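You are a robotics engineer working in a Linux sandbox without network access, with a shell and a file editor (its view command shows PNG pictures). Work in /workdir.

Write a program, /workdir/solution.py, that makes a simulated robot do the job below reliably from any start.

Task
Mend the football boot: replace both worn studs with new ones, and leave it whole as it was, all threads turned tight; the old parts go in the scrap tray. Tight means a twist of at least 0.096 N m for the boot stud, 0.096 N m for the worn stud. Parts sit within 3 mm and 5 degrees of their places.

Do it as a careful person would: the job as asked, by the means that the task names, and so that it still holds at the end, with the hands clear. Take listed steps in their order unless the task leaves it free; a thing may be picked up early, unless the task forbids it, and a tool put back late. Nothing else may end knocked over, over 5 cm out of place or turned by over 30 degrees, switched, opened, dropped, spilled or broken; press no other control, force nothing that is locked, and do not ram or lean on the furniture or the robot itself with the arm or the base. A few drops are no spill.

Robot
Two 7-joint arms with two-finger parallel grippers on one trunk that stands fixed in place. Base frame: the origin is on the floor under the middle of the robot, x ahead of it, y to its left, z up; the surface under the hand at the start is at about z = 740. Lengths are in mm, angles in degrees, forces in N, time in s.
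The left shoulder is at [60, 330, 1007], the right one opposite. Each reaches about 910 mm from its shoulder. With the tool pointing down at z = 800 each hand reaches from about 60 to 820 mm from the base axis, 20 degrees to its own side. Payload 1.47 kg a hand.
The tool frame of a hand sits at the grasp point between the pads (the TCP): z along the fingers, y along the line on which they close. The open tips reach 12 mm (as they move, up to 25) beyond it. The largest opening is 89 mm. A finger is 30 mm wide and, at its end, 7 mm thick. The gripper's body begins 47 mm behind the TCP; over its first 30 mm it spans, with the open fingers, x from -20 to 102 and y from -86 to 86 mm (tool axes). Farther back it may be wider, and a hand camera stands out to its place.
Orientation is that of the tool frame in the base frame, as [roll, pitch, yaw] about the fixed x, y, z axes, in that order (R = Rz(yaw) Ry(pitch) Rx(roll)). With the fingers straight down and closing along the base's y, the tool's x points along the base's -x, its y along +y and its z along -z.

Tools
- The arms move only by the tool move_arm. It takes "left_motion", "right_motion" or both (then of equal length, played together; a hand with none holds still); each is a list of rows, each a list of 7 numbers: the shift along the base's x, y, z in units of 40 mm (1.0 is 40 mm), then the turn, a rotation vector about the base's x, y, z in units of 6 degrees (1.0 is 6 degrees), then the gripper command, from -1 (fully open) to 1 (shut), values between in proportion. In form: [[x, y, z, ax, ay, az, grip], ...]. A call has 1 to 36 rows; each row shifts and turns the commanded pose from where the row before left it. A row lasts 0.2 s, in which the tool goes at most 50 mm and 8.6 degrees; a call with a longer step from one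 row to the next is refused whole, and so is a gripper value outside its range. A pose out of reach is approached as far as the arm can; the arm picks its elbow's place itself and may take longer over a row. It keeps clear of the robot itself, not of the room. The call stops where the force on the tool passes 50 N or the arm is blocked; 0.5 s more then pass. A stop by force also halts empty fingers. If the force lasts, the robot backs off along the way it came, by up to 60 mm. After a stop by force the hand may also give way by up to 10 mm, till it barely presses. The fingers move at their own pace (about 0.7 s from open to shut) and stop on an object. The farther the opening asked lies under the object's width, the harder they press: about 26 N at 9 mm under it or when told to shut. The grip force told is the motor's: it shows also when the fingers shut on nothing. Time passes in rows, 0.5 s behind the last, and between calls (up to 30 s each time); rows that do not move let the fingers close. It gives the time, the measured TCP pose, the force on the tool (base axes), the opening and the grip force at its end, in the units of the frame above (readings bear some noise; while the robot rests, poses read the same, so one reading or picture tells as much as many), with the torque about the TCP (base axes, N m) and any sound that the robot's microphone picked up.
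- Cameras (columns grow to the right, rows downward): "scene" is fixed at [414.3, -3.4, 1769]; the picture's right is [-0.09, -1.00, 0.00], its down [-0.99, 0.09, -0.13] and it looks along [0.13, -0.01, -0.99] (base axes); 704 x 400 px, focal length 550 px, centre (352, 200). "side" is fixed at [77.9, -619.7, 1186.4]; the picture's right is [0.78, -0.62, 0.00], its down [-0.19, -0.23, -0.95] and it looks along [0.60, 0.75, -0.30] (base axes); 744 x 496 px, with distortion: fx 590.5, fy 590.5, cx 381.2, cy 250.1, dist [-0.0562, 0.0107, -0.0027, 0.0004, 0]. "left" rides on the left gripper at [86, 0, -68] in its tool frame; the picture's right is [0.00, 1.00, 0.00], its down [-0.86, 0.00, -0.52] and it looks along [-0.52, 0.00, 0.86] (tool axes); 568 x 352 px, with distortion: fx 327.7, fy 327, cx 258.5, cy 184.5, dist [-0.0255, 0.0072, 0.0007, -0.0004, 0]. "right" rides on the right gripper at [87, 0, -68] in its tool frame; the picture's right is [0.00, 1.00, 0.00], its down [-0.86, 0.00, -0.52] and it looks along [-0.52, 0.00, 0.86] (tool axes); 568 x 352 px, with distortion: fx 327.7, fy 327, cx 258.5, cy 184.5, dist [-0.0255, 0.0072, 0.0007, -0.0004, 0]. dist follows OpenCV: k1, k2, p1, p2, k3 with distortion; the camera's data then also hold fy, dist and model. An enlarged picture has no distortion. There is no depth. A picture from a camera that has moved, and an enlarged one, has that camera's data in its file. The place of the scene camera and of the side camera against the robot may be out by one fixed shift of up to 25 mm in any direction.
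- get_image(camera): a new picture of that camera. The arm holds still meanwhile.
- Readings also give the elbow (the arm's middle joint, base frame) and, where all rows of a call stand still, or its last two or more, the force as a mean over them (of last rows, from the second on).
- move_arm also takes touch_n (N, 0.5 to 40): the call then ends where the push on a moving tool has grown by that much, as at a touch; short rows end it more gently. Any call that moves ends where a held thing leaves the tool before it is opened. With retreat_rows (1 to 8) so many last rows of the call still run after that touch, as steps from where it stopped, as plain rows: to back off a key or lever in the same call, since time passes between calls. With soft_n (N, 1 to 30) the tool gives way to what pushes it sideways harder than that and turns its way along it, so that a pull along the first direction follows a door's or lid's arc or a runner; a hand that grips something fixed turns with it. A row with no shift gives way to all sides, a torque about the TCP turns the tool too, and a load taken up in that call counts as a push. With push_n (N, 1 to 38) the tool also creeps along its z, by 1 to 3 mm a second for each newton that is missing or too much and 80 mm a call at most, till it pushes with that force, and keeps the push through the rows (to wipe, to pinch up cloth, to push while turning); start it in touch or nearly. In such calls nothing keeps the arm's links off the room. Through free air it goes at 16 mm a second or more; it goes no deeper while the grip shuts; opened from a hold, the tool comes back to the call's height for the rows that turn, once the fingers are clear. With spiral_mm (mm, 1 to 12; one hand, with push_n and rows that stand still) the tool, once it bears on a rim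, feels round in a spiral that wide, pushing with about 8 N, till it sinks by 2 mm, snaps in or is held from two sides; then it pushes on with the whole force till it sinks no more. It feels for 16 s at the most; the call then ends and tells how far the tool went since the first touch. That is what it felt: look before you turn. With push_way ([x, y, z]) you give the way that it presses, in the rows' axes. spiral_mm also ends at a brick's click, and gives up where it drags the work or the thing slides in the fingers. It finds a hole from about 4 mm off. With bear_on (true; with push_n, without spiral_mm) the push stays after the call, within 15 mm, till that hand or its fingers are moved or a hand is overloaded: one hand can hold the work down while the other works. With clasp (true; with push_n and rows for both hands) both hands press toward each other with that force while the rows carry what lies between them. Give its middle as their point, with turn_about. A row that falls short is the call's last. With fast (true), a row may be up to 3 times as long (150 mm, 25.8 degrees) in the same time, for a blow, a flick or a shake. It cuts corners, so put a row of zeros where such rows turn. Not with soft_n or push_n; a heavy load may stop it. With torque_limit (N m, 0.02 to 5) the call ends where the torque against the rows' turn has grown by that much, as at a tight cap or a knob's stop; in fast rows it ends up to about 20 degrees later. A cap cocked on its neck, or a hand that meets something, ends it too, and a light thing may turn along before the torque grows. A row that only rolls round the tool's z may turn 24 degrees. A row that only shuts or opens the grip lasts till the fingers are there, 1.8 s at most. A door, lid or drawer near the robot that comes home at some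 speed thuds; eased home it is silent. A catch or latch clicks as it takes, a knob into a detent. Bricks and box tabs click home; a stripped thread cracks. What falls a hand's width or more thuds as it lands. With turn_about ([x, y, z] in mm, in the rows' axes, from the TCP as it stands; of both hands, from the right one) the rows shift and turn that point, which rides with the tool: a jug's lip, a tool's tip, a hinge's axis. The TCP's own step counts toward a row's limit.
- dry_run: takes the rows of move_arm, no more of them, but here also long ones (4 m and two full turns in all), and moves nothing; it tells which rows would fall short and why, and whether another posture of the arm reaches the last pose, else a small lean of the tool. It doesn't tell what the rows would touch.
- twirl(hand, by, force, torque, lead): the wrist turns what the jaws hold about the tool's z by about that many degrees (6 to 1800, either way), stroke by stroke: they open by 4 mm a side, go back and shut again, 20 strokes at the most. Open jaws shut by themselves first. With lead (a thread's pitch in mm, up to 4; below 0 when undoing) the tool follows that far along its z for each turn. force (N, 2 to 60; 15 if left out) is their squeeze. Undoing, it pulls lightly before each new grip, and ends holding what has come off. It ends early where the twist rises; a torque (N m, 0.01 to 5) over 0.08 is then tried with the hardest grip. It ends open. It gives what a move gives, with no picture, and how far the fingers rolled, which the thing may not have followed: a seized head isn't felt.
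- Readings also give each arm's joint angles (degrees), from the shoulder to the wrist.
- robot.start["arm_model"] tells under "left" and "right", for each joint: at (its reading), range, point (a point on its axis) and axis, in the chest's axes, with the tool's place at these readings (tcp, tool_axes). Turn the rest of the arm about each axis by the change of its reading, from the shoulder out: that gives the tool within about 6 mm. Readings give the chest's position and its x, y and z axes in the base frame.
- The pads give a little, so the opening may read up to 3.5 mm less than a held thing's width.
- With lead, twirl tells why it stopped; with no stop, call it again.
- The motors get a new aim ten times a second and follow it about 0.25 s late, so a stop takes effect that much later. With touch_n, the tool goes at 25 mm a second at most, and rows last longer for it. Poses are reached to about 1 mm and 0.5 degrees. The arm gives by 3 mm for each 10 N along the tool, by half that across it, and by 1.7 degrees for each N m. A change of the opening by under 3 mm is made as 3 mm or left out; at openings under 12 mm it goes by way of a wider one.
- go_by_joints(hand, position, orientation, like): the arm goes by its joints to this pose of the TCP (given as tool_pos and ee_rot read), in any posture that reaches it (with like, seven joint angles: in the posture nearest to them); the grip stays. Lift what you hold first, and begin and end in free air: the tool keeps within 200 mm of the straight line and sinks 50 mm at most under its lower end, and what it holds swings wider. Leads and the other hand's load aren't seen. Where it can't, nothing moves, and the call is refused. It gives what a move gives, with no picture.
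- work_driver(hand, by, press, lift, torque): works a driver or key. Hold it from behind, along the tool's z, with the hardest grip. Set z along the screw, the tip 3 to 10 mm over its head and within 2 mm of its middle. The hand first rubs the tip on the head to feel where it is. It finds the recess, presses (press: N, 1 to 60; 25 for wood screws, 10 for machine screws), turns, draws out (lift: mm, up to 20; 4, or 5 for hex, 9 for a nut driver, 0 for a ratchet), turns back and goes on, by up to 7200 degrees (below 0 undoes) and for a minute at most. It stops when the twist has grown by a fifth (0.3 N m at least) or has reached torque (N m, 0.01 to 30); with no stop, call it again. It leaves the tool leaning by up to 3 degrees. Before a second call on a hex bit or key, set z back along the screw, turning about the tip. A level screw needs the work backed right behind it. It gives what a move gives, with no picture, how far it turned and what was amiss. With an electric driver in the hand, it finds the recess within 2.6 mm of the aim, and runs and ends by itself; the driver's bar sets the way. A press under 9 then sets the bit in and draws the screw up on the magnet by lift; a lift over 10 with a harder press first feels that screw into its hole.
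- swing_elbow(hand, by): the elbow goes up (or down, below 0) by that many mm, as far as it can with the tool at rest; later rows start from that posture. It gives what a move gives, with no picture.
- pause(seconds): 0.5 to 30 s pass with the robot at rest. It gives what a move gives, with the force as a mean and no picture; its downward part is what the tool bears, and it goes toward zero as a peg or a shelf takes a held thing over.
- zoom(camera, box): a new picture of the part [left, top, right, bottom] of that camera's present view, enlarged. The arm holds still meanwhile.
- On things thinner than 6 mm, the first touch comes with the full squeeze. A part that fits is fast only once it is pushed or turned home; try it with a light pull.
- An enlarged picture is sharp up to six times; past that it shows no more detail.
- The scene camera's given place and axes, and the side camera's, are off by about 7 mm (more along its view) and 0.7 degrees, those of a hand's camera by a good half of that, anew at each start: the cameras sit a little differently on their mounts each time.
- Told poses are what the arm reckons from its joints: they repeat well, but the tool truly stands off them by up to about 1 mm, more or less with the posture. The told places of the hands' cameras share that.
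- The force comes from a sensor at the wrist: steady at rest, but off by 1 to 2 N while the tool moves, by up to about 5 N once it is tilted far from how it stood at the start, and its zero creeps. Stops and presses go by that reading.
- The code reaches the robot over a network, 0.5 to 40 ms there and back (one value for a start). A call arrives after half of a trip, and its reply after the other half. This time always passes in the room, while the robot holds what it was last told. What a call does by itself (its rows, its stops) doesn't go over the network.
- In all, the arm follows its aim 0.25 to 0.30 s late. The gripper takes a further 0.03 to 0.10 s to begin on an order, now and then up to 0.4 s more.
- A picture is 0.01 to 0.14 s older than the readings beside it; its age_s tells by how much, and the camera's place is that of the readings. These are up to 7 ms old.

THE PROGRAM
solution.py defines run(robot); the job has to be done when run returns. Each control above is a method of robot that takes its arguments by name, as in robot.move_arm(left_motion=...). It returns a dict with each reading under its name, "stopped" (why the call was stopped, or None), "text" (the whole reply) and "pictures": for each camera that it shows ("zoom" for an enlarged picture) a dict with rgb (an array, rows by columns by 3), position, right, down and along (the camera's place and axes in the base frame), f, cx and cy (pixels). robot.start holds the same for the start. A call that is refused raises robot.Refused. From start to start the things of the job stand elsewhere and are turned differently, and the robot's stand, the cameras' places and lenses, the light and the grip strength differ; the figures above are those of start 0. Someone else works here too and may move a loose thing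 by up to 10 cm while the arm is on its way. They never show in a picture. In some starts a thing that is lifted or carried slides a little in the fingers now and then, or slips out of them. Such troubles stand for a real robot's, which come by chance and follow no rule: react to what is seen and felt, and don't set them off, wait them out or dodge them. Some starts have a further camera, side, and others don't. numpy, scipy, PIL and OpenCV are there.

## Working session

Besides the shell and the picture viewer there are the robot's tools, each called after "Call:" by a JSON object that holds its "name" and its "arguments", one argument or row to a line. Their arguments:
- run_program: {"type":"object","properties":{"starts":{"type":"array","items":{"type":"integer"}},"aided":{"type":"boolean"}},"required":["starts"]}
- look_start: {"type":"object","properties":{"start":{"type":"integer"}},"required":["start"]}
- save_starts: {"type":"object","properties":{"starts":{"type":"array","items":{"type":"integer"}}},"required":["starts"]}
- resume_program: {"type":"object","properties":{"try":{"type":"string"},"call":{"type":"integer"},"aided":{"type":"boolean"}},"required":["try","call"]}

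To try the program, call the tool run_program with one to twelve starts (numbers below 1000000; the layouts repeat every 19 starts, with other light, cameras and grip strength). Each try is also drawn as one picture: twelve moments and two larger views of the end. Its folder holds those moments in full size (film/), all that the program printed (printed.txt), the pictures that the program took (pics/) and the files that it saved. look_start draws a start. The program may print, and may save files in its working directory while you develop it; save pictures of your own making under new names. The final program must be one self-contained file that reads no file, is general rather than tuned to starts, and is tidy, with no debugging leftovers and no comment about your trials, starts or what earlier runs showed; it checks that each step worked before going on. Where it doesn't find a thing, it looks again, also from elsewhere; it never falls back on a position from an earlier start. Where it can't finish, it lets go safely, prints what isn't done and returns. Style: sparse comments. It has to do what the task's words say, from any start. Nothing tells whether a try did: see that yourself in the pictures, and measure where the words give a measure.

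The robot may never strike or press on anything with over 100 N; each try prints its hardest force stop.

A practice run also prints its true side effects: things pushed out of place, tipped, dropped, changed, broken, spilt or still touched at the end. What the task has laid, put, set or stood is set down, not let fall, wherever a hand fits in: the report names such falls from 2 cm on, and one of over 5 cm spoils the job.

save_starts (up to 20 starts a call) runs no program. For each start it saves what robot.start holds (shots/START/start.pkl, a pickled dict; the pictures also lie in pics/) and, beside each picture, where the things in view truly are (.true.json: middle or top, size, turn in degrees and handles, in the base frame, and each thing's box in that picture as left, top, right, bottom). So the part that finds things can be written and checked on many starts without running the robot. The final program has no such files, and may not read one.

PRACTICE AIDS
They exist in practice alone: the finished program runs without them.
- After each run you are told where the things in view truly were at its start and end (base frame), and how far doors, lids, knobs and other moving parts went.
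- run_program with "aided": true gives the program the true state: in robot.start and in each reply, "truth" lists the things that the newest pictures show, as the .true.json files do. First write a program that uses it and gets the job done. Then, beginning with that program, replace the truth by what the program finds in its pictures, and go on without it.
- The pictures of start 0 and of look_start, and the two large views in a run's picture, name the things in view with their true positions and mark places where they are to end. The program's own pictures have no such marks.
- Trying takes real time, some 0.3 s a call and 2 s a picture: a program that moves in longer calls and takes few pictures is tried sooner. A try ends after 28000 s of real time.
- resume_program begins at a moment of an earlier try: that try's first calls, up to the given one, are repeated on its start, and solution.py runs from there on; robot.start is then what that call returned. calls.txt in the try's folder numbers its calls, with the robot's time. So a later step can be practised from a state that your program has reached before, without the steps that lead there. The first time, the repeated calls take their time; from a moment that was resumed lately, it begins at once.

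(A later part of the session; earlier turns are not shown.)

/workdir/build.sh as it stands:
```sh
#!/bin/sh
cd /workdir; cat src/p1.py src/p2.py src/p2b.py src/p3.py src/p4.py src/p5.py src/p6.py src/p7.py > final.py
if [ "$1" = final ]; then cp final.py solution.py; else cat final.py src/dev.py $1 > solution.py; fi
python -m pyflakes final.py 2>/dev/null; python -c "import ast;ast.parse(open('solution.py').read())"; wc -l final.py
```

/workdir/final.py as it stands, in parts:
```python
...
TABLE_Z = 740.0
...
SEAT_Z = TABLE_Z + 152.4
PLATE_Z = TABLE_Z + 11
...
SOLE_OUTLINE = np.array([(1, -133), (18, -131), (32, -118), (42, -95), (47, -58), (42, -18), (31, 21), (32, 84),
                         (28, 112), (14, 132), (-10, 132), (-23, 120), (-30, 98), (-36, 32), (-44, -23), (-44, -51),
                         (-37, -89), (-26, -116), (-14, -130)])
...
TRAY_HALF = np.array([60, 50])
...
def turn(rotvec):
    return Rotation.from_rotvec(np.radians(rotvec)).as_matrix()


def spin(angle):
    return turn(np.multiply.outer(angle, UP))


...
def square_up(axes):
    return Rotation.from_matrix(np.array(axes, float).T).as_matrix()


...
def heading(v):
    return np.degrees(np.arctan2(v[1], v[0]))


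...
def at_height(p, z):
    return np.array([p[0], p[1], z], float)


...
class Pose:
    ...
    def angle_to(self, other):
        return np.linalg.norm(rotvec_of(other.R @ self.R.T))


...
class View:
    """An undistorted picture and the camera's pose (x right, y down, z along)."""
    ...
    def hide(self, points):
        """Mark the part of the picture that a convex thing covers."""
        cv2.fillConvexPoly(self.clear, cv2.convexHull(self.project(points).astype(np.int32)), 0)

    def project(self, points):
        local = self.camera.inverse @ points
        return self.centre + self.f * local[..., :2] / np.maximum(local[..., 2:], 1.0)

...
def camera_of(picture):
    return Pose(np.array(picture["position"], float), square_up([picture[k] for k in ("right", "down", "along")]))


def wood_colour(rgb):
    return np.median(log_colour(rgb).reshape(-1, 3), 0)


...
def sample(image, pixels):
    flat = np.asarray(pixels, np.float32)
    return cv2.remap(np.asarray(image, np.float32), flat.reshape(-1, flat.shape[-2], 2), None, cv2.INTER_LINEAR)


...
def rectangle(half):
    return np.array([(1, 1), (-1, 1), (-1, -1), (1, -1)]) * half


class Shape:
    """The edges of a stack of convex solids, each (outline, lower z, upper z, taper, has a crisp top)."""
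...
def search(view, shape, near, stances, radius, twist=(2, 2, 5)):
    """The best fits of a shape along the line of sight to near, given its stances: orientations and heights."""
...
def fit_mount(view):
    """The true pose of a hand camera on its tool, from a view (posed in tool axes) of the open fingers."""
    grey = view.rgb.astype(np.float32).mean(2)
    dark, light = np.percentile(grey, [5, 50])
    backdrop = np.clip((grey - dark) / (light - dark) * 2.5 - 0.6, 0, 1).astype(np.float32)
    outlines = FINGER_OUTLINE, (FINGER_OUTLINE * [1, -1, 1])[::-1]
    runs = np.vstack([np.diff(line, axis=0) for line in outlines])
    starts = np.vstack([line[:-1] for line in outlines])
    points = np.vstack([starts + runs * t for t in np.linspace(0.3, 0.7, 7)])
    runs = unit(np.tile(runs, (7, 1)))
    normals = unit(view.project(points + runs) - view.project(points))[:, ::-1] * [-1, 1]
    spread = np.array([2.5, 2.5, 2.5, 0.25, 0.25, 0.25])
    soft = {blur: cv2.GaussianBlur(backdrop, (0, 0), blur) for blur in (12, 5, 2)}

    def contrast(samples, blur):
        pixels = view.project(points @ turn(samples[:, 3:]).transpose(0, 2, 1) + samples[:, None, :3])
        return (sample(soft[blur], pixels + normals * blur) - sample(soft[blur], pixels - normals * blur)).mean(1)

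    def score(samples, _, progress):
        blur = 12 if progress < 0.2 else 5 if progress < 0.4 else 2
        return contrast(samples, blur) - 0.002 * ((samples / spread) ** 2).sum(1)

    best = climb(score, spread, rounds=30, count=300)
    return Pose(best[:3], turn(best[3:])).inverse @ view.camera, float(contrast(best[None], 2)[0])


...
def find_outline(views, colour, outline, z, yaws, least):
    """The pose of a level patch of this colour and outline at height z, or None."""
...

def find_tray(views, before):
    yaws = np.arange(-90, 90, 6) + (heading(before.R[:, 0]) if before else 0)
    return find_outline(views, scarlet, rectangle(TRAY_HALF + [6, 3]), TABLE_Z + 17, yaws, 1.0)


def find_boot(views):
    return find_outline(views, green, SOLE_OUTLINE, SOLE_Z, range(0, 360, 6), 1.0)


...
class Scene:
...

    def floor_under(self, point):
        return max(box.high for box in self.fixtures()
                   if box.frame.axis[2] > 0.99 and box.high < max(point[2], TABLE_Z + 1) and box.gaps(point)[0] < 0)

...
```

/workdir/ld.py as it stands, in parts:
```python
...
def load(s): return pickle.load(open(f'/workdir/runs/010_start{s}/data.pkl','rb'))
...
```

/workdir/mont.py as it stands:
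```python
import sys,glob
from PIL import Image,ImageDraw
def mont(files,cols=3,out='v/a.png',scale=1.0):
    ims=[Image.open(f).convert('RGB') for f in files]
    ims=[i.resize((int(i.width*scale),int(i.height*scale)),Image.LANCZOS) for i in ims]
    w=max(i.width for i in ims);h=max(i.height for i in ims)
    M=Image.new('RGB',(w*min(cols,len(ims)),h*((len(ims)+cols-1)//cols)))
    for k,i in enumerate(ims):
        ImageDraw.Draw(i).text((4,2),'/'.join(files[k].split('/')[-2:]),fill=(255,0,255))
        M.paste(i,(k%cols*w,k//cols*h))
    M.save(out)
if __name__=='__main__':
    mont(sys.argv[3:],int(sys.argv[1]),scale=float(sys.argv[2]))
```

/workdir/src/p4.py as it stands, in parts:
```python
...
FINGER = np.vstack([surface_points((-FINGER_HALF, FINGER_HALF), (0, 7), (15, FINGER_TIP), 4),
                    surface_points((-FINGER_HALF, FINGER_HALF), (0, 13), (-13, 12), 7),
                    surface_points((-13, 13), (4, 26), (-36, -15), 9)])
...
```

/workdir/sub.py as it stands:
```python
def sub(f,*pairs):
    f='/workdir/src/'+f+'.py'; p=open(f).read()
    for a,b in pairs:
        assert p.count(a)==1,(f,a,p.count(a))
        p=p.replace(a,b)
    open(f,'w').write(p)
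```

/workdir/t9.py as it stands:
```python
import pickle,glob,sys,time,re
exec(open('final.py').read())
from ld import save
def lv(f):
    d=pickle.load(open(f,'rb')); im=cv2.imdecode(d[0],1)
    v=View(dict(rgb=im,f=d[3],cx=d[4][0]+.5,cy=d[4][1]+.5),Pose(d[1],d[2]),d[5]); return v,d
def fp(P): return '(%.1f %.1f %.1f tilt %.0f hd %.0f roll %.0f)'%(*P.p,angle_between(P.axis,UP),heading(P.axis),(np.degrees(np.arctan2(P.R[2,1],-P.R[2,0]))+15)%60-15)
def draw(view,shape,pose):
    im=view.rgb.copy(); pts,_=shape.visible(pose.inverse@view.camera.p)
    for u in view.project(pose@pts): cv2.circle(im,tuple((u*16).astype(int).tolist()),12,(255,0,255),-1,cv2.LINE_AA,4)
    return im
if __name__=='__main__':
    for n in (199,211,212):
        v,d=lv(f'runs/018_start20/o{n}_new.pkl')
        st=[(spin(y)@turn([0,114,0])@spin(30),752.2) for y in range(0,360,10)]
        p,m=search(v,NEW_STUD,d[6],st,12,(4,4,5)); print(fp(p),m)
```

View /workdir/v/a.png

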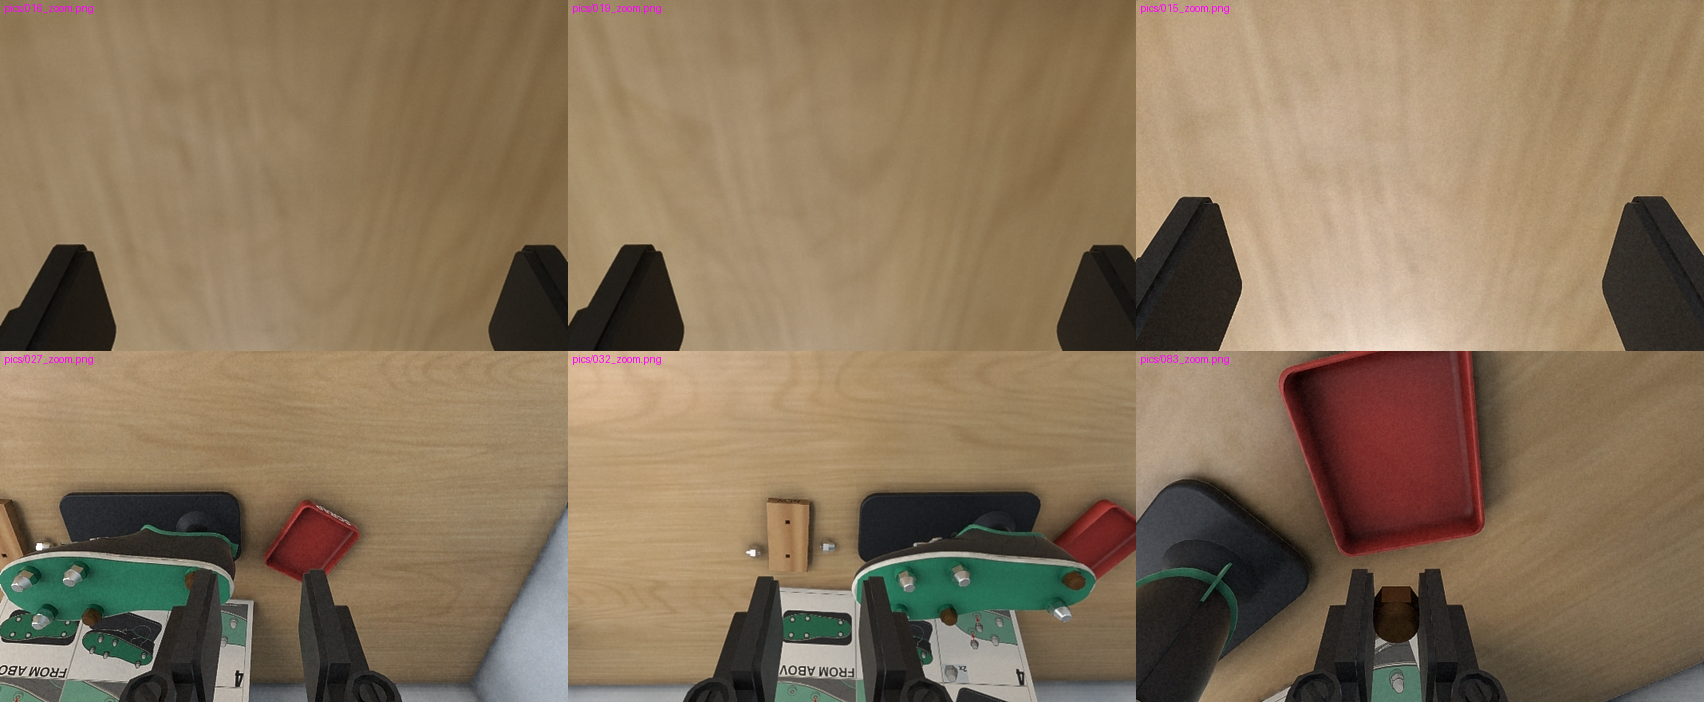

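```bash
cd /workdir && cat runs/020_start33/pics/016_zoom.json; echo; cat > t13.py <<'E'
from t9 import *
import json
for d in sorted(glob.glob('runs/018_start*')+glob.glob('runs/020_start*')):
    out=[]
    for s in('left','right'):
        j=json.load(open(f'{d}/pics/000_{s}.json'))
        out.append(' '.join('%s=%s'%(k,j[k]) for k in j if k in('f','cx','cy','fx')))
    print(d[-7:],*out,sep=' | ')
E
python t13.py; sed -n 14,20p runs/020_start33/calls.txt | cut -c1-200
```

```text
{"position": [385.0, 266.4, 898.4], "right": [1.0, -0.0018, -0.0], "down": [-0.0016, -0.8575, 0.5144], "along": [-0.001, -0.5144, -0.8575], "f": 459.2, "cx": 285.1, "cy": 112.9, "age_s": 0.031}
start19 | f=327.7 cx=258.5 cy=184.5 | f=327.7 cx=258.5 cy=184.5
start20 | f=327.7 cx=258.5 cy=184.5 | f=327.7 cx=258.5 cy=184.5
start21 | f=327.7 cx=258.5 cy=184.5 | f=327.7 cx=258.5 cy=184.5
start23 | f=327.7 cx=258.5 cy=184.5 | f=327.7 cx=258.5 cy=184.5
start24 | f=327.7 cx=258.5 cy=184.5 | f=327.7 cx=258.5 cy=184.5
start27 | f=327.7 cx=258.5 cy=184.5 | f=327.7 cx=258.5 cy=184.5
start28 | f=327.7 cx=258.5 cy=184.5 | f=327.7 cx=258.5 cy=184.5
start30 | f=327.7 cx=258.5 cy=184.5 | f=327.7 cx=258.5 cy=184.5
start31 | f=327.7 cx=258.5 cy=184.5 | f=327.7 cx=258.5 cy=184.5
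start32 | f=327.7 cx=258.5 cy=184.5 | f=327.7 cx=258.5 cy=184.5
start34 | f=327.7 cx=258.5 cy=184.5 | f=327.7 cx=258.5 cy=184.5
start37 | f=327.7 cx=258.5 cy=184.5 | f=327.7 cx=258.5 cy=184.5
start22 | f=327.7 cx=258.5 cy=184.5 | f=327.7 cx=258.5 cy=184.5
start25 | f=327.7 cx=258.5 cy=184.5 | f=327.7 cx=258.5 cy=184.5
start26 | f=327.7 cx=258.5 cy=184.5 | f=327.7 cx=258.5 cy=184.5
start29 | f=327.7 cx=258.5 cy=184.5 | f=327.7 cx=258.5 cy=184.5
start33 | f=327.7 cx=258.5 cy=184.5 | f=327.7 cx=258.5 cy=184.5
start35 | f=327.7 cx=258.5 cy=184.5 | f=327.7 cx=258.5 cy=184.5
start36 | f=327.7 cx=258.5 cy=184.5 | f=327.7 cx=258.5 cy=184.5
start38 | f=327.7 cx=258.5 cy=184.5 | f=327.7 cx=258.5 cy=184.5
start39 | f=327.7 cx=258.5 cy=184.5 | f=327.7 cx=258.5 cy=184.5
start42 | f=327.7 cx=258.5 cy=184.5 | f=327.7 cx=258.5 cy=184.5
start47 | f=327.7 cx=258.5 cy=184.5 | f=327.7 cx=258.5 cy=184.5
start56 | f=327.7 cx=258.5 cy=184.5 | f=327.7 cx=258.5 cy=184.5
14 19.4 s zoom
15 20.2 s move_arm
16 22.0 s go_by_joints
17 22.0 s zoom
18 22.8 s move_arm
19 25.6 s go_by_joints
20 25.7 s zoom
```

```bash
cd /workdir && grep -h "mount" runs/020_start33/log.txt | head -4; for d in runs/018_start* runs/020_start*; do grep -h mount $d/log.txt | head -2 | sed 's/.*mount//' | tr '\n' ' '; echo; done; cat runs/020_start38/pics/015_zoom.json; python mont.py 3 1.0 runs/020_start33/pics/000_left.png runs/020_start33/pics/000_right.png runs/020_start38/pics/000_left.png
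```

```text
[14 t19]   mount [ 87.1  -3.8 -55.9] q 0.43
[17 t22]   mount [ 87.1  -3.8 -56. ] q 0.43
[20 t26]   mount [ 87.1  -3.7 -56. ] q 0.44
[33 t48]   mount [ 87.1  -3.8 -56. ] q 0.43
 [ 85.6  -0.1 -66.1] q 0.66  [ 85.5  -1.3 -60.9] q 0.58 
 [ 86.4  -3.2 -72.1] q 0.66  [ 86.3   4.6 -69.2] q 0.64 
 [ 84.4   3.6 -61.2] q 0.59  [ 90.2   0.3 -68.1] q 0.66 
 [ 92.3  -1.8 -72.9] q 0.66  [ 88.8  -0.8 -70.2] q 0.66 
 [ 89.7  -0.8 -70.1] q 0.66  [ 87.8   1.8 -65.6] q 0.63 
 [ 85.7   1.9 -62.6] q 0.62  [ 87.3   5.3 -72. ] q 0.65 
 [ 86.8   0.5 -69.5] q 0.66  [ 87.1  -1.7 -64.7] q 0.63 
 [ 85.2  -1.3 -68.1] q 0.65  [ 89.   -2.2 -66.6] q 0.64 
 [ 87.7   0.8 -72.2] q 0.66  [ 83.9   0.9 -64.4] q 0.65 
 [ 91.3  -1.  -72.1] q 0.66  [ 83.6   1.3 -65.1] q 0.65 
 [ 82.1   5.4 -70.2] q 0.65  [ 84.1  -1.7 -66.4] q 0.65 
 [ 83.7   3.5 -68.2] q 0.66  [ 84.8  -3.  -66.6] q 0.66 
 [ 82.1  -0.  -65. ] q 0.65  [ 82.5  -1.8 -69.5] q 0.65 
 [ 82.7  -1.2 -63. ] q 0.63  [ 83.1   0.  -61. ] q 0.60 
 [ 86.7  -0.3 -66.4] q 0.66  [ 85.6   1.2 -68.2] q 0.65 
 [ 89.    4.1 -75.2] q 0.66  [ 87.1   3.1 -59.7] q 0.54 
 [ 87.1  -3.8 -55.9] q 0.43  [ 87.1  -3.8 -56. ] q 0.43 
 [ 81.6   0.2 -64.9] q 0.65  [ 88.5  -0.9 -65.1] q 0.62 
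 [ 86.3   2.9 -60.2] q 0.57  [ 92.1   2.8 -67.1] q 0.62 
 [ 81.5  -0.1 -63.8] q 0.65  [ 85.2   2.5 -64.4] q 0.63 
 [ 78.9   4.1 -60.2] q 0.56  [ 86.6  -1.8 -67.7] q 0.66 
 [ 86.3   1.5 -62.4] q 0.59  [ 84.7  -1.2 -72.3] q 0.62 
 [ 82.7   0.2 -59.4] q 0.58  [ 83.5  -1.1 -61.3] q 0.62 
 [ 85.3  -0.4 -64.9] q 0.66  [ 81.1  -2.4 -68.2] q 0.66 
{"position": [385.0, 266.7, 897.3], "right": [1.0, -0.0007, -0.0014], "down": [0.0002, -0.8555, 0.5178], "along": [-0.0015, -0.5178, -0.8555], "f": 460.9, "cx": 283.6, "cy": 111.8, "age_s": 0.041}
```

View /workdir/v/a.png

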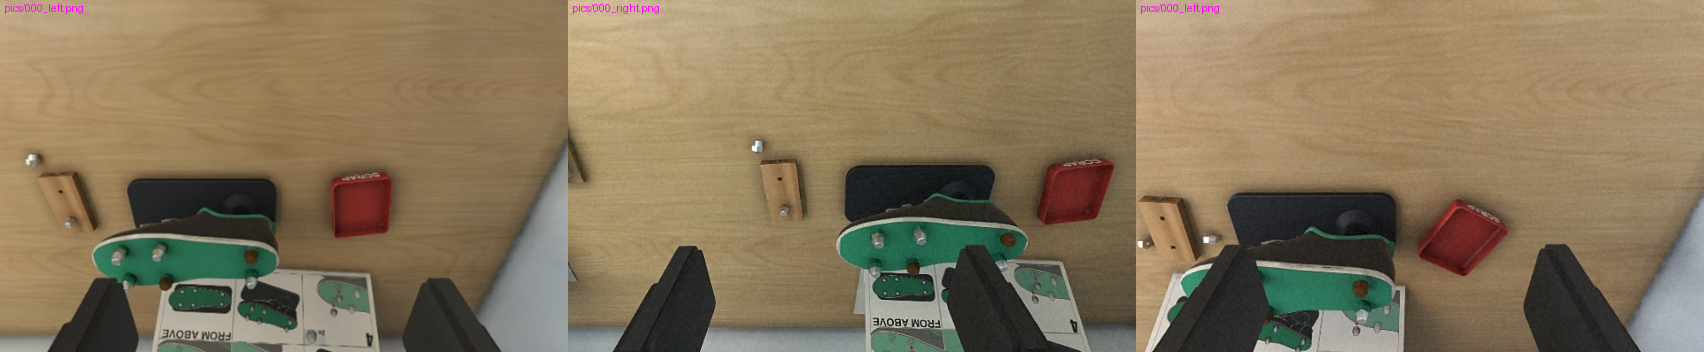

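```bash
cd /workdir && cp final.py /tmp/old_final.py && python - <<'E'
from sub import sub
sub('p2b',
('''    spread = np.array([2.5, 2.5, 2.5, 0.25, 0.25, 0.25])
''','''    spread = np.array([3.5, 3.5, 3.5, 0.25, 0.25, 0.25])
    middle = np.array(grey.shape[::-1]) / 2
'''),
('''    def contrast(samples, blur):
        pixels = view.project(points @ turn(samples[:, 3:]).transpose(0, 2, 1) + samples[:, None, :3])
        return (sample(soft[blur], pixels + normals * blur) - sample(soft[blur], pixels - normals * blur)).mean(1)

    def score(samples, _, progress):
        blur = 12 if progress < 0.2 else 5 if progress < 0.4 else 2
        return contrast(samples, blur) - 0.002 * ((samples / spread) ** 2).sum(1)
''','''    def contrast(samples, blur):
        pixels = view.project(points @ turn(samples[:, 3:]).transpose(0, 2, 1) + samples[:, None, :3])
        steps = sample(soft[blur], pixels + normals * blur) - sample(soft[blur], pixels - normals * blur)
        in_picture = (np.abs(pixels.mean(0) - middle) < middle - 2 * blur - 4).all(1)
        return (steps * in_picture).sum(1) / max(in_picture.sum(), len(points) / 2)

    def score(samples, _, progress):
        blur = 12 if progress < 0.2 else 5 if progress < 0.4 else 2
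        return contrast(samples, blur) - 0.002 * ((samples / spread) ** 2).sum(1)
'''))
sub('p4',('''    def floor_under(self, point):''','''    def floor_under(self, point):'''))
sub('p3',('''def find_tray(views, before):''','''def hide_boot(views, boot):
    for view in views:
        view.hide(boot @ [(x, y, z) for x, y in SOLE_OUTLINE * 1.1 for z in (PLATE_Z + 30, SEAT_Z + 10)])


def find_tray(views, before):'''))
E
./build.sh; cat > t14.py <<'E'
from t9 import *
import json,os
from PIL import Image
OLD={}; exec(open('/tmp/old_final.py').read(),OLD)
def pic(f):
    j=json.load(open(f[:-4]+'.json')); j['rgb']=np.array(Image.open(f).convert('RGB')); return j
for d in sorted(glob.glob('runs/018_start*')+glob.glob('runs/020_start*')):
    out=[]
    for f in sorted(glob.glob(d+'/pics/0[0-2]*_zoom.png')):
        j=pic(f)
        if abs(j['position'][2]-898)<4 and len(out)<2:
            cam=camera_of(j); s='left' if cam.p[1]>0 else 'right'
            nom=Pose(np.array([86.5,0,-68]),square_up([(0,1,0),(-.857,0,-.515),(-.515,0,.857)]))
            a,qa=OLD['fit_mount'](OLD['View'](j,OLD['Pose'](nom.p,nom.R))); b,qb=fit_mount(View(j,nom))
            out.append('%s q%.2f -> d%s %.2fdeg q%.2f'%(a.p.round(0),qa,(b.p-a.p).round(1),b.angle_to(a),qb))
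    print(d[-7:],*out,sep=' | ')
E
python t14.py
```

```text
1503 final.py
start19 | [ 85.  -0. -67.] q0.66 -> d[-0. -0. -0.] 0.01deg q0.66 | [ 85.  -1. -61.] q0.58 -> d[-0.1  0.2 -0. ] 0.16deg q0.65
start20 | [ 86.  -3. -72.] q0.66 -> d[ 0. -0.  0.] 0.01deg q0.66 | [ 86.   4. -69.] q0.64 -> d[-0.  0. -0.] 0.01deg q0.64
start21 | [ 84.   4. -61.] q0.59 -> d[-0. -0. -0.] 0.03deg q0.65 | [ 90.   0. -68.] q0.65 -> d[-0.  0.  0.] 0.02deg q0.65
start23 | [ 92.  -2. -73.] q0.66 -> d[ 0. -0.  0.] 0.01deg q0.66 | [ 89.  -1. -70.] q0.66 -> d[ 0. -0.  0.] 0.01deg q0.66
start24 | [ 89.  -1. -70.] q0.66 -> d[ 0.  0. -0.] 0.01deg q0.66 | [ 88.   2. -66.] q0.63 -> d[-0.  0. -0.] 0.02deg q0.65
start27 | [ 85.   2. -63.] q0.61 -> d[0.  0.1 0. ] 0.04deg q0.65 | [ 87.   5. -72.] q0.65 -> d[ 0.  0. -0.] 0.01deg q0.65
start28 | [ 87.   0. -70.] q0.66 -> d[0. 0. 0.] 0.02deg q0.66 | [ 87.  -2. -65.] q0.63 -> d[-0.  0. -0.] 0.00deg q0.65
start30 | [ 85.  -1. -68.] q0.65 -> d[0. 0. 0.] 0.01deg q0.65 | [ 89.  -2. -67.] q0.64 -> d[-0.  0. -0.] 0.01deg q0.66
start31 | [ 87.   1. -72.] q0.66 -> d[0. 0. 0.] 0.02deg q0.66 | [ 84.   1. -65.] q0.65 -> d[-0.  0.  0.] 0.01deg q0.65
start32 | [ 91.  -1. -72.] q0.66 -> d[ 0. -0.  0.] 0.01deg q0.66 | [ 83.   1. -65.] q0.65 -> d[-0.  0. -0.] 0.02deg q0.65
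start34 | [ 82.   5. -70.] q0.65 -> d[-0.  0. -0.] 0.02deg q0.65 | [ 84.  -2. -66.] q0.65 -> d[ 0. -0.  0.] 0.02deg q0.65
start37 | [ 84.   3. -68.] q0.66 -> d[0. 0. 0.] 0.01deg q0.66 | [ 85.  -3. -67.] q0.65 -> d[-0.  -0.1 -0. ] 0.02deg q0.65
start22 | [ 82.  -0. -65.] q0.65 -> d[-0.  0.  0.] 0.01deg q0.65 | [ 82.  -2. -70.] q0.65 -> d[-0.  0. -0.] 0.02deg q0.65
start25 | [ 83.  -1. -63.] q0.63 -> d[0.1 0.  0.1] 0.05deg q0.66 | [ 83.   0. -61.] q0.60 -> d[ 0. -0.  0.] 0.01deg q0.65
start26 | [ 86.  -1. -67.] q0.66 -> d[ 0. -0.  0.] 0.01deg q0.66 | [ 85.   1. -68.] q0.64 -> d[-0. -0. -0.] 0.01deg q0.64
start29 | [ 89.   4. -75.] q0.66 -> d[ 0.  0. -0.] 0.01deg q0.66 | [ 87.   3. -60.] q0.54 -> d[0.  0.1 0.1] 0.03deg q0.65
start33 | [ 87.  -4. -56.] q0.43 -> d[0.  0.  0.1] 0.05deg q0.67 | [ 87.  -4. -56.] q0.43 -> d[0.  0.1 0.1] 0.05deg q0.67
start35 | [ 82.   0. -65.] q0.65 -> d[-0.  0. -0.] 0.01deg q0.65 | [ 88.  -0. -66.] q0.62 -> d[ 0. -0.  0.] 0.03deg q0.66
start36 | [ 86.   2. -61.] q0.56 -> d[0. 0. 0.] 0.03deg q0.65 | [ 92.   3. -67.] q0.62 -> d[-0.4 -0.3 -0.2] 0.28deg q0.65
start38 | [ 81.  -0. -64.] q0.65 -> d[-0. -0. -0.] 0.02deg q0.65 | [ 85.   2. -65.] q0.63 -> d[0.1 0.  0.1] 0.05deg q0.65
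start39 | [ 79.   4. -60.] q0.56 -> d[-0.3  0.5 -0.2] 0.32deg q0.65 | [ 86.  -2. -68.] q0.66 -> d[-0. -0. -0.] 0.01deg q0.66
start42 | [ 86.   1. -63.] q0.59 -> d[-0. -0. -0.] 0.01deg q0.65 | [ 84.  -1. -73.] q0.62 -> d[-0. -0. -0.] 0.01deg q0.62
start47 | [ 82.   0. -60.] q0.58 -> d[0. 0. 0.] 0.02deg q0.65 | [ 83.  -1. -62.] q0.61 -> d[-0.5 -0.  -0.3] 0.41deg q0.65
start56 | [ 85.  -0. -65.] q0.65 -> d[-0.2 -0.3 -0.1] 0.20deg q0.66 | [ 81.  -3. -68.] q0.66 -> d[-0. -0.  0.] 0.01deg q0.66
```

```bash
cd /workdir && ls shots | tr '\n' ' '; ls shots/0 shots/0/pics; python -c "
import json;j=json.load(open('shots/0/pics/000_scene.true.json'));print([t for t in (j['things'] if isinstance(j,dict) else j) if 'tray' in t['name'] or 'block' in t['name']])"
cat > t15.py <<'E'
from t9 import *
import json,os
from PIL import Image
def pic(f):
    j=json.load(open(f[:-4]+'.json')); j['rgb']=np.array(Image.open(f).convert('RGB')); return j
def truth(n,name):
    for f in glob.glob(f'shots/{n%19}/pics/*.true.json'):
        j=json.load(open(f))
        for t in (j['things'] if isinstance(j,dict) else j):
            if name in t['name']: return t
nom=Pose(np.array([86.5,0,-68]),square_up([(0,1,0),(-.857,0,-.515),(-.515,0,.857)]))
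def survey_views(d,k):
    sc=sorted(glob.glob(d+'/pics/*_scene.png'))[k]
    zs=[f for f in sorted(glob.glob(d+'/pics/*_zoom.png')) if f<sc and abs(pic(f)['position'][2]-1168)<4 and pic(f)['f']<340][-2:]
    ms=[np.array(re.search(r'mount \[(.*)\]',l)[1].split(),float) for l in open(d+'/log.txt') if 'mount' in l]
    views=[]
    for f in zs:
        j=pic(f); tool=camera_of(j)@nom.inverse; m=ms[0 if j['position'][1]>0 else 1]
        v=View(j,tool@Pose(m,nom.R),wood_colour(j['rgb'][:120]))
        for s in(-1,1): v.hide(tool@((FINGER+[0,15,0])*[1,s,1]))
        views.append(v)
    return views
if __name__=='__main__':
  for d in sorted(glob.glob('runs/018_start*')+glob.glob('runs/020_start*')):
    n=int(d.split('start')[1]); 
    if n==33: continue
    t=truth(n,'tray'); c=np.array(t.get('centre',t.get('top')))[:2]; yaw=[t[k] for k in t if 'turn' in k or 'yaw' in k][0]+90
    vs=survey_views(d,2); out=[]
    for mask in(0,1):
        if mask: hide_boot(vs,find_boot(vs))
        p=find_tray(vs,None); out.append('%s %4.0f'%((p.p[:2]-c).round(0),(heading(p.R[:,0])-yaw+90)%180-90))
    print(n,c,*out,sep=' | ')
E
python t15.py
```

```text
0 1 10 11 12 13 14 15 16 17 18 2 3 4 5 6 7 8 9 shots/0:
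pics
start.pkl

shots/0/pics:
000_left.json
000_left.png
000_left.true.json
000_right.json
000_right.png
000_right.true.json
000_scene.json
000_scene.png
000_scene.true.json
000_side.json
000_side.png
000_side.true.json
[{'name': 'scrap tray', 'top': [635.0, 245.0, 744.0], 'size': [90.0, 110.0], 'yaw': -120.0}]
19 | [635. 245.] | [ 2. 12.]  -88 | [ 3. -4.]   -3
20 | [649. 202.] | [1. 1.]    3 | [1. 1.]    3
21 | [634. 242.] | [ 6. -7.]    4 | [ 6. -6.]    0
23 | [668. 209.] | [5. 1.]    5 | [1. 5.]    2
24 | [689. 226.] | [ 1. -5.]    0 | [ 1. -5.]    0
27 | [584. 292.] | [-4. -5.]    2 | [-4. -4.]    3
28 | [605. 245.] | [3. 2.]    3 | [2. 2.]    3
30 | [688. 190.] | [3. 2.]    1 | [3. 2.]    1
31 | [657. 222.] | [ 1. -1.]    1 | [0. 0.]    0
32 | [597. 230.] | [ 0. -2.]    2 | [ 0. -2.]    2
34 | [594. 291.] | [-2. -4.]    0 | [-3. -4.]    0
37 | [660. 195.] | [1. 1.]    8 | [1. 1.]    8
22 | [722. 261.] | [ 3. -1.]    1 | [4. 0.]    1
25 | [634. 314.] | [ 7. -5.]    0 | [ 7. -5.]    0
26 | [695. 310.] | [-12.  14.]   81 | [ -7. -12.]  -89
29 | [607. 263.] | [ 2. -1.]    1 | [2. 0.]    3
35 | [608. 211.] | [1. 2.]    0 | [-2.  3.]    3
36 | [649. 251.] | [ 2. -3.]   -1 | [ 2. -2.]    1
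38 | [635. 245.] | [-10.  -5.]  -88 | [4. 0.]   -2
39 | [649. 202.] | [6. 0.]    2 | [6. 0.]    2
42 | [668. 209.] | [2. 1.]    2 | [-1.  2.]    2
47 | [605. 245.] | [5. 2.]    3 | [4. 2.]    3
56 | [660. 195.] | [-3. -1.]    6 | [-3. -1.]    6
```

```bash
cd /workdir && cat > t16.py <<'E'
from t15 import *
def rounded(half,r):
    return np.vstack([(np.array(half)-r)*s+r*spin(np.arange(a,a+91,45))[:,:2,0] for a,s in((0,(1,1)),(90,(-1,1)),(180,(-1,-1)),(270,(1,-1)))])
def mview(d,f,side=0):
    ms=[np.array(re.search(r'mount \[(.*)\]',l)[1].split(),float) for l in open(d+'/log.txt') if 'mount' in l]
    j=pic(f); tool=camera_of(j)@nom.inverse
    return View(j,tool@Pose(ms[side],nom.R),wood_colour(pic(d+'/pics/000_left.png')['rgb'][:120]))
if __name__=='__main__':
    d='runs/020_start38'; v=mview(d,d+'/pics/083_zoom.png')
    T=Pose(np.array([635,245,0.]),spin(-30))
    # rectify on the rim plane
    outs=[]
    for z in (765,744):
        xs=np.arange(-80,80,.2); ys=np.arange(-70,70,.2)
        g=T@np.stack(np.broadcast_arrays(xs[None],ys[:,None],z),-1)
        im=np.uint8(sample(v.rgb,v.project(g)))
        for x in range(-70,71,10): cv2.line(im,(int((x+80)*5),0),(int((x+80)*5),700),(255,255,0) if x in(-60,60) else (0,255,255),1)
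        for y in range(-60,61,10): cv2.line(im,(0,int((y+70)*5)),(800,int((y+70)*5)),(255,255,0) if y in(-50,50) else (0,255,255),1)
        outs.append(im)
    cv2.imwrite('v/a.png',np.hstack(outs)[...,::-1])
E
python t16.py
```

```text
(no output)
```

View /workdir/v/a.png

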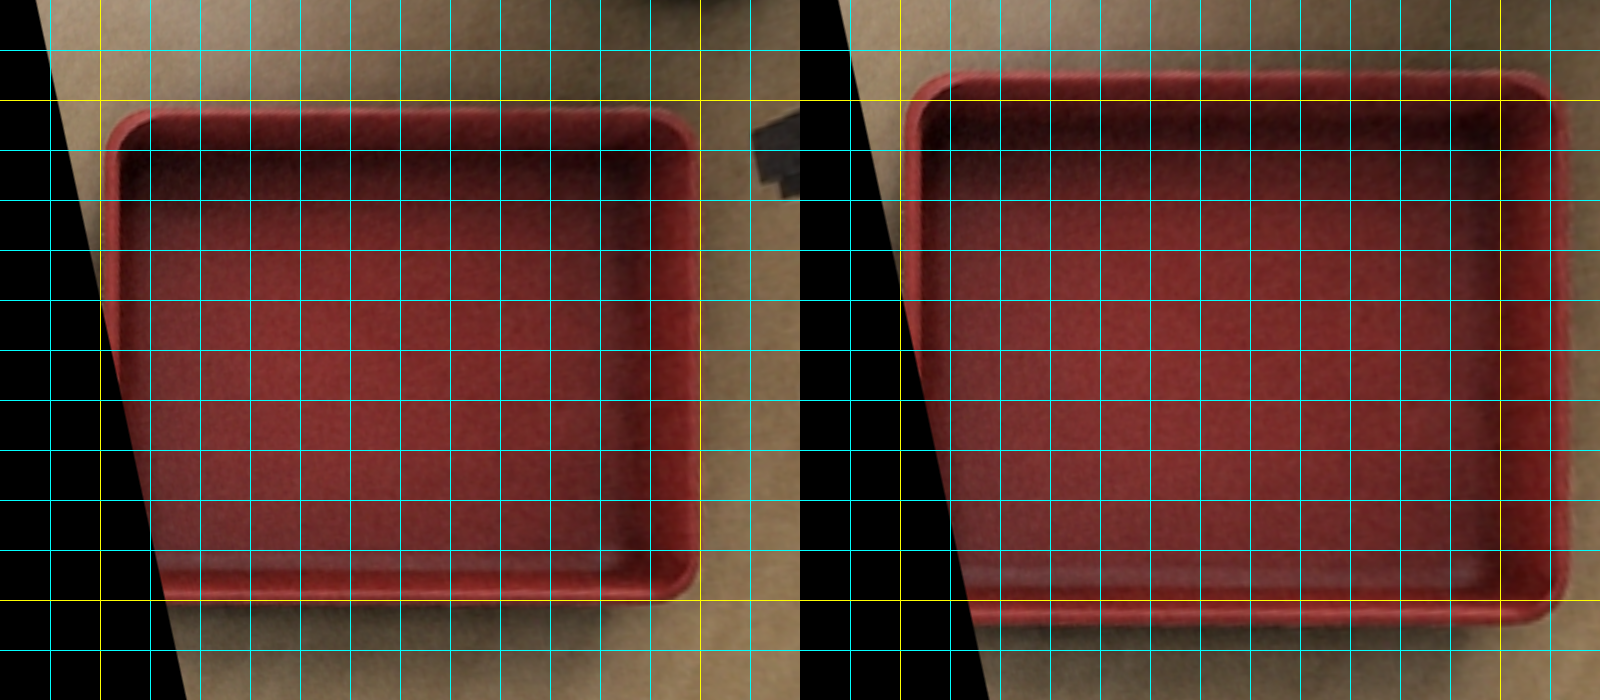

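```bash
cd /workdir && cat > t17.py <<'E'
from t16 import *
import multiprocessing as mp
TR=Shape((rounded((59.5,49.5),11),TABLE_Z,TABLE_Z+24,1,False))
TR2=Shape((rectangle(np.array((59.5,49.5))),TABLE_Z,TABLE_Z+24,1,False))
def one(d):
    n=int(d.split('start')[1]); 
    t=truth(n,'tray'); c=np.array(t['top'])[:2]; yaw=t['yaw']+90
    vs=survey_views(d,2); out=[]; hide_boot(vs,find_boot(vs))
    e=lambda p:'%s %4.0f'%((p.p[:2]-c).round(0),(heading(p.R[:,0])-yaw+90)%180-90)
    for g in (0,2,4):
        p=find_outline(vs,scarlet,rectangle(TRAY_HALF+g),TABLE_Z+15,np.arange(-90,90,6),1.0); out.append(e(p))
    for S in (TR,TR2):
        q,m=search(vs[0],S,at_height(p.p,752),[(spin(y),0) for y in range(0,180,3)],30,(.05,.05,1.5))[0]; out.append(e(q)+' m%.2f'%m)
    return n,out
if __name__=='__main__':
  ds=[d for d in sorted(glob.glob('runs/018_start*')+glob.glob('runs/020_start*')) if '33' not in d]
  with mp.Pool(2) as P:
    for n,out in P.map(one,ds): print(n,*out,sep=' | ')
E
OMP_NUM_THREADS=1 python t17.py
```

```text
19 | [ 3. -2.]   -2 | [ 3. -2.]   -1 | [ 4. -2.]   -3 | [-3.  3.]    0 m0.75 | [0. 1.]    0 m0.68
20 | [5. 1.]    1 | [5. 2.]    1 | [3. 3.]    1 | [-4. -1.]    0 m0.81 | [-4. -1.]    1 m0.76
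21 | [ 4. -3.]    1 | [ 5. -3.]    2 | [ 4. -5.]    2 | [-2. -3.]    1 m0.80 | [-1. -4.]    2 m0.71
23 | [4. 3.]    2 | [4. 4.]    2 | [3. 6.]    2 | [-4.  1.]    1 m0.69 | [-4.  2.]    1 m0.64
24 | [ 6. -1.]    1 | [ 6. -1.]    1 | [ 4. -2.]    2 | [ 2. -2.]    0 m0.69 | [ 2. -1.]   -1 m0.62
27 | [ 1. -1.]    0 | [ 0. -2.]    0 | [-1. -5.]    2 | [-2. -3.]    0 m0.89 | [-2. -3.]    2 m0.79
28 | [6. 4.]    0 | [5. 3.]    1 | [4. 3.]    4 | [2. 3.]    0 m0.89 | [2. 3.]    1 m0.79
30 | [8. 2.]    4 | [7. 2.]    3 | [6. 3.]    1 | [ 2. -1.]   -0 m0.84 | [ 1. -0.]   -1 m0.78
31 | [ 3. -2.]    0 | [3. 0.]    0 | [3. 1.]    0 | [-4. -5.]   -0 m0.73 | [-4. -4.]   -1 m0.65
32 | [2. 1.]    0 | [2. 0.]    2 | [ 2. -1.]    1 | [0. 2.]   -0 m0.89 | [0. 2.]   -0 m0.82
34 | [-0. -0.]    0 | [ 0. -2.]    0 | [-1. -4.]   -1 | [-3. -2.]   -1 m0.89 | [-2. -2.]    0 m0.82
37 | [ 1. -4.]   -2 | [ 3. -1.]    5 | [3. 2.]    4 | [-5. -2.]   -1 m0.81 | [-1. -4.]   -0 m0.71
22 | [3. 1.]    4 | [3. 1.]    2 | [4. 1.]    1 | [-2. -1.]   -0 m0.59 | [ 3. -0.]    1 m0.52
25 | [4. 1.]    0 | [ 3. -2.]   -1 | [ 4. -3.]    0 | [-1.  0.]    1 m0.87 | [-1.  1.]    0 m0.79
26 | [-4. -0.]   88 | [-3. -2.]   88 | [ 8. -5.]    1 | [-2. -0.]    1 m0.71 | [-3.  1.]   -0 m0.59
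29 | [4. 2.]    0 | [3. 1.]    1 | [2. 0.]    0 | [-2.  1.]   -0 m0.89 | [1. 3.]   -0 m0.78
35 | [2. 4.]    0 | [1. 4.]    0 | [0. 5.]    0 | [-2.  2.]    1 m0.87 | [-6.  3.]    0 m0.79
36 | [3. 1.]   -2 | [4. 1.]    1 | [ 3. -1.]   -2 | [2. 2.]    1 m0.75 | [2. 1.]    1 m0.69
38 | [4. 2.]   -3 | [4. 2.]   -1 | [4. 2.]    0 | [0. 3.]    0 m0.74 | [2. 5.]    0 m0.68
39 | [ 6. -3.]   -2 | [9. 0.]    1 | [8. 1.]    1 | [-4. -2.]    1 m0.72 | [-4. -1.]    1 m0.66
42 | [2. 1.]    2 | [2. 2.]    1 | [1. 3.]    2 | [-5.  1.]    2 m0.72 | [-6.  2.]    2 m0.67
47 | [8. 4.]   -1 | [7. 3.]   -1 | [6. 2.]    1 | [4. 3.]   -0 m0.89 | [5. 3.]    0 m0.80
56 | [-0. -1.]    2 | [ 0. -1.]    1 | [ 0. -1.]    0 | [-6. -1.]    0 m0.91 | [-3. -1.]    1 m0.80
```

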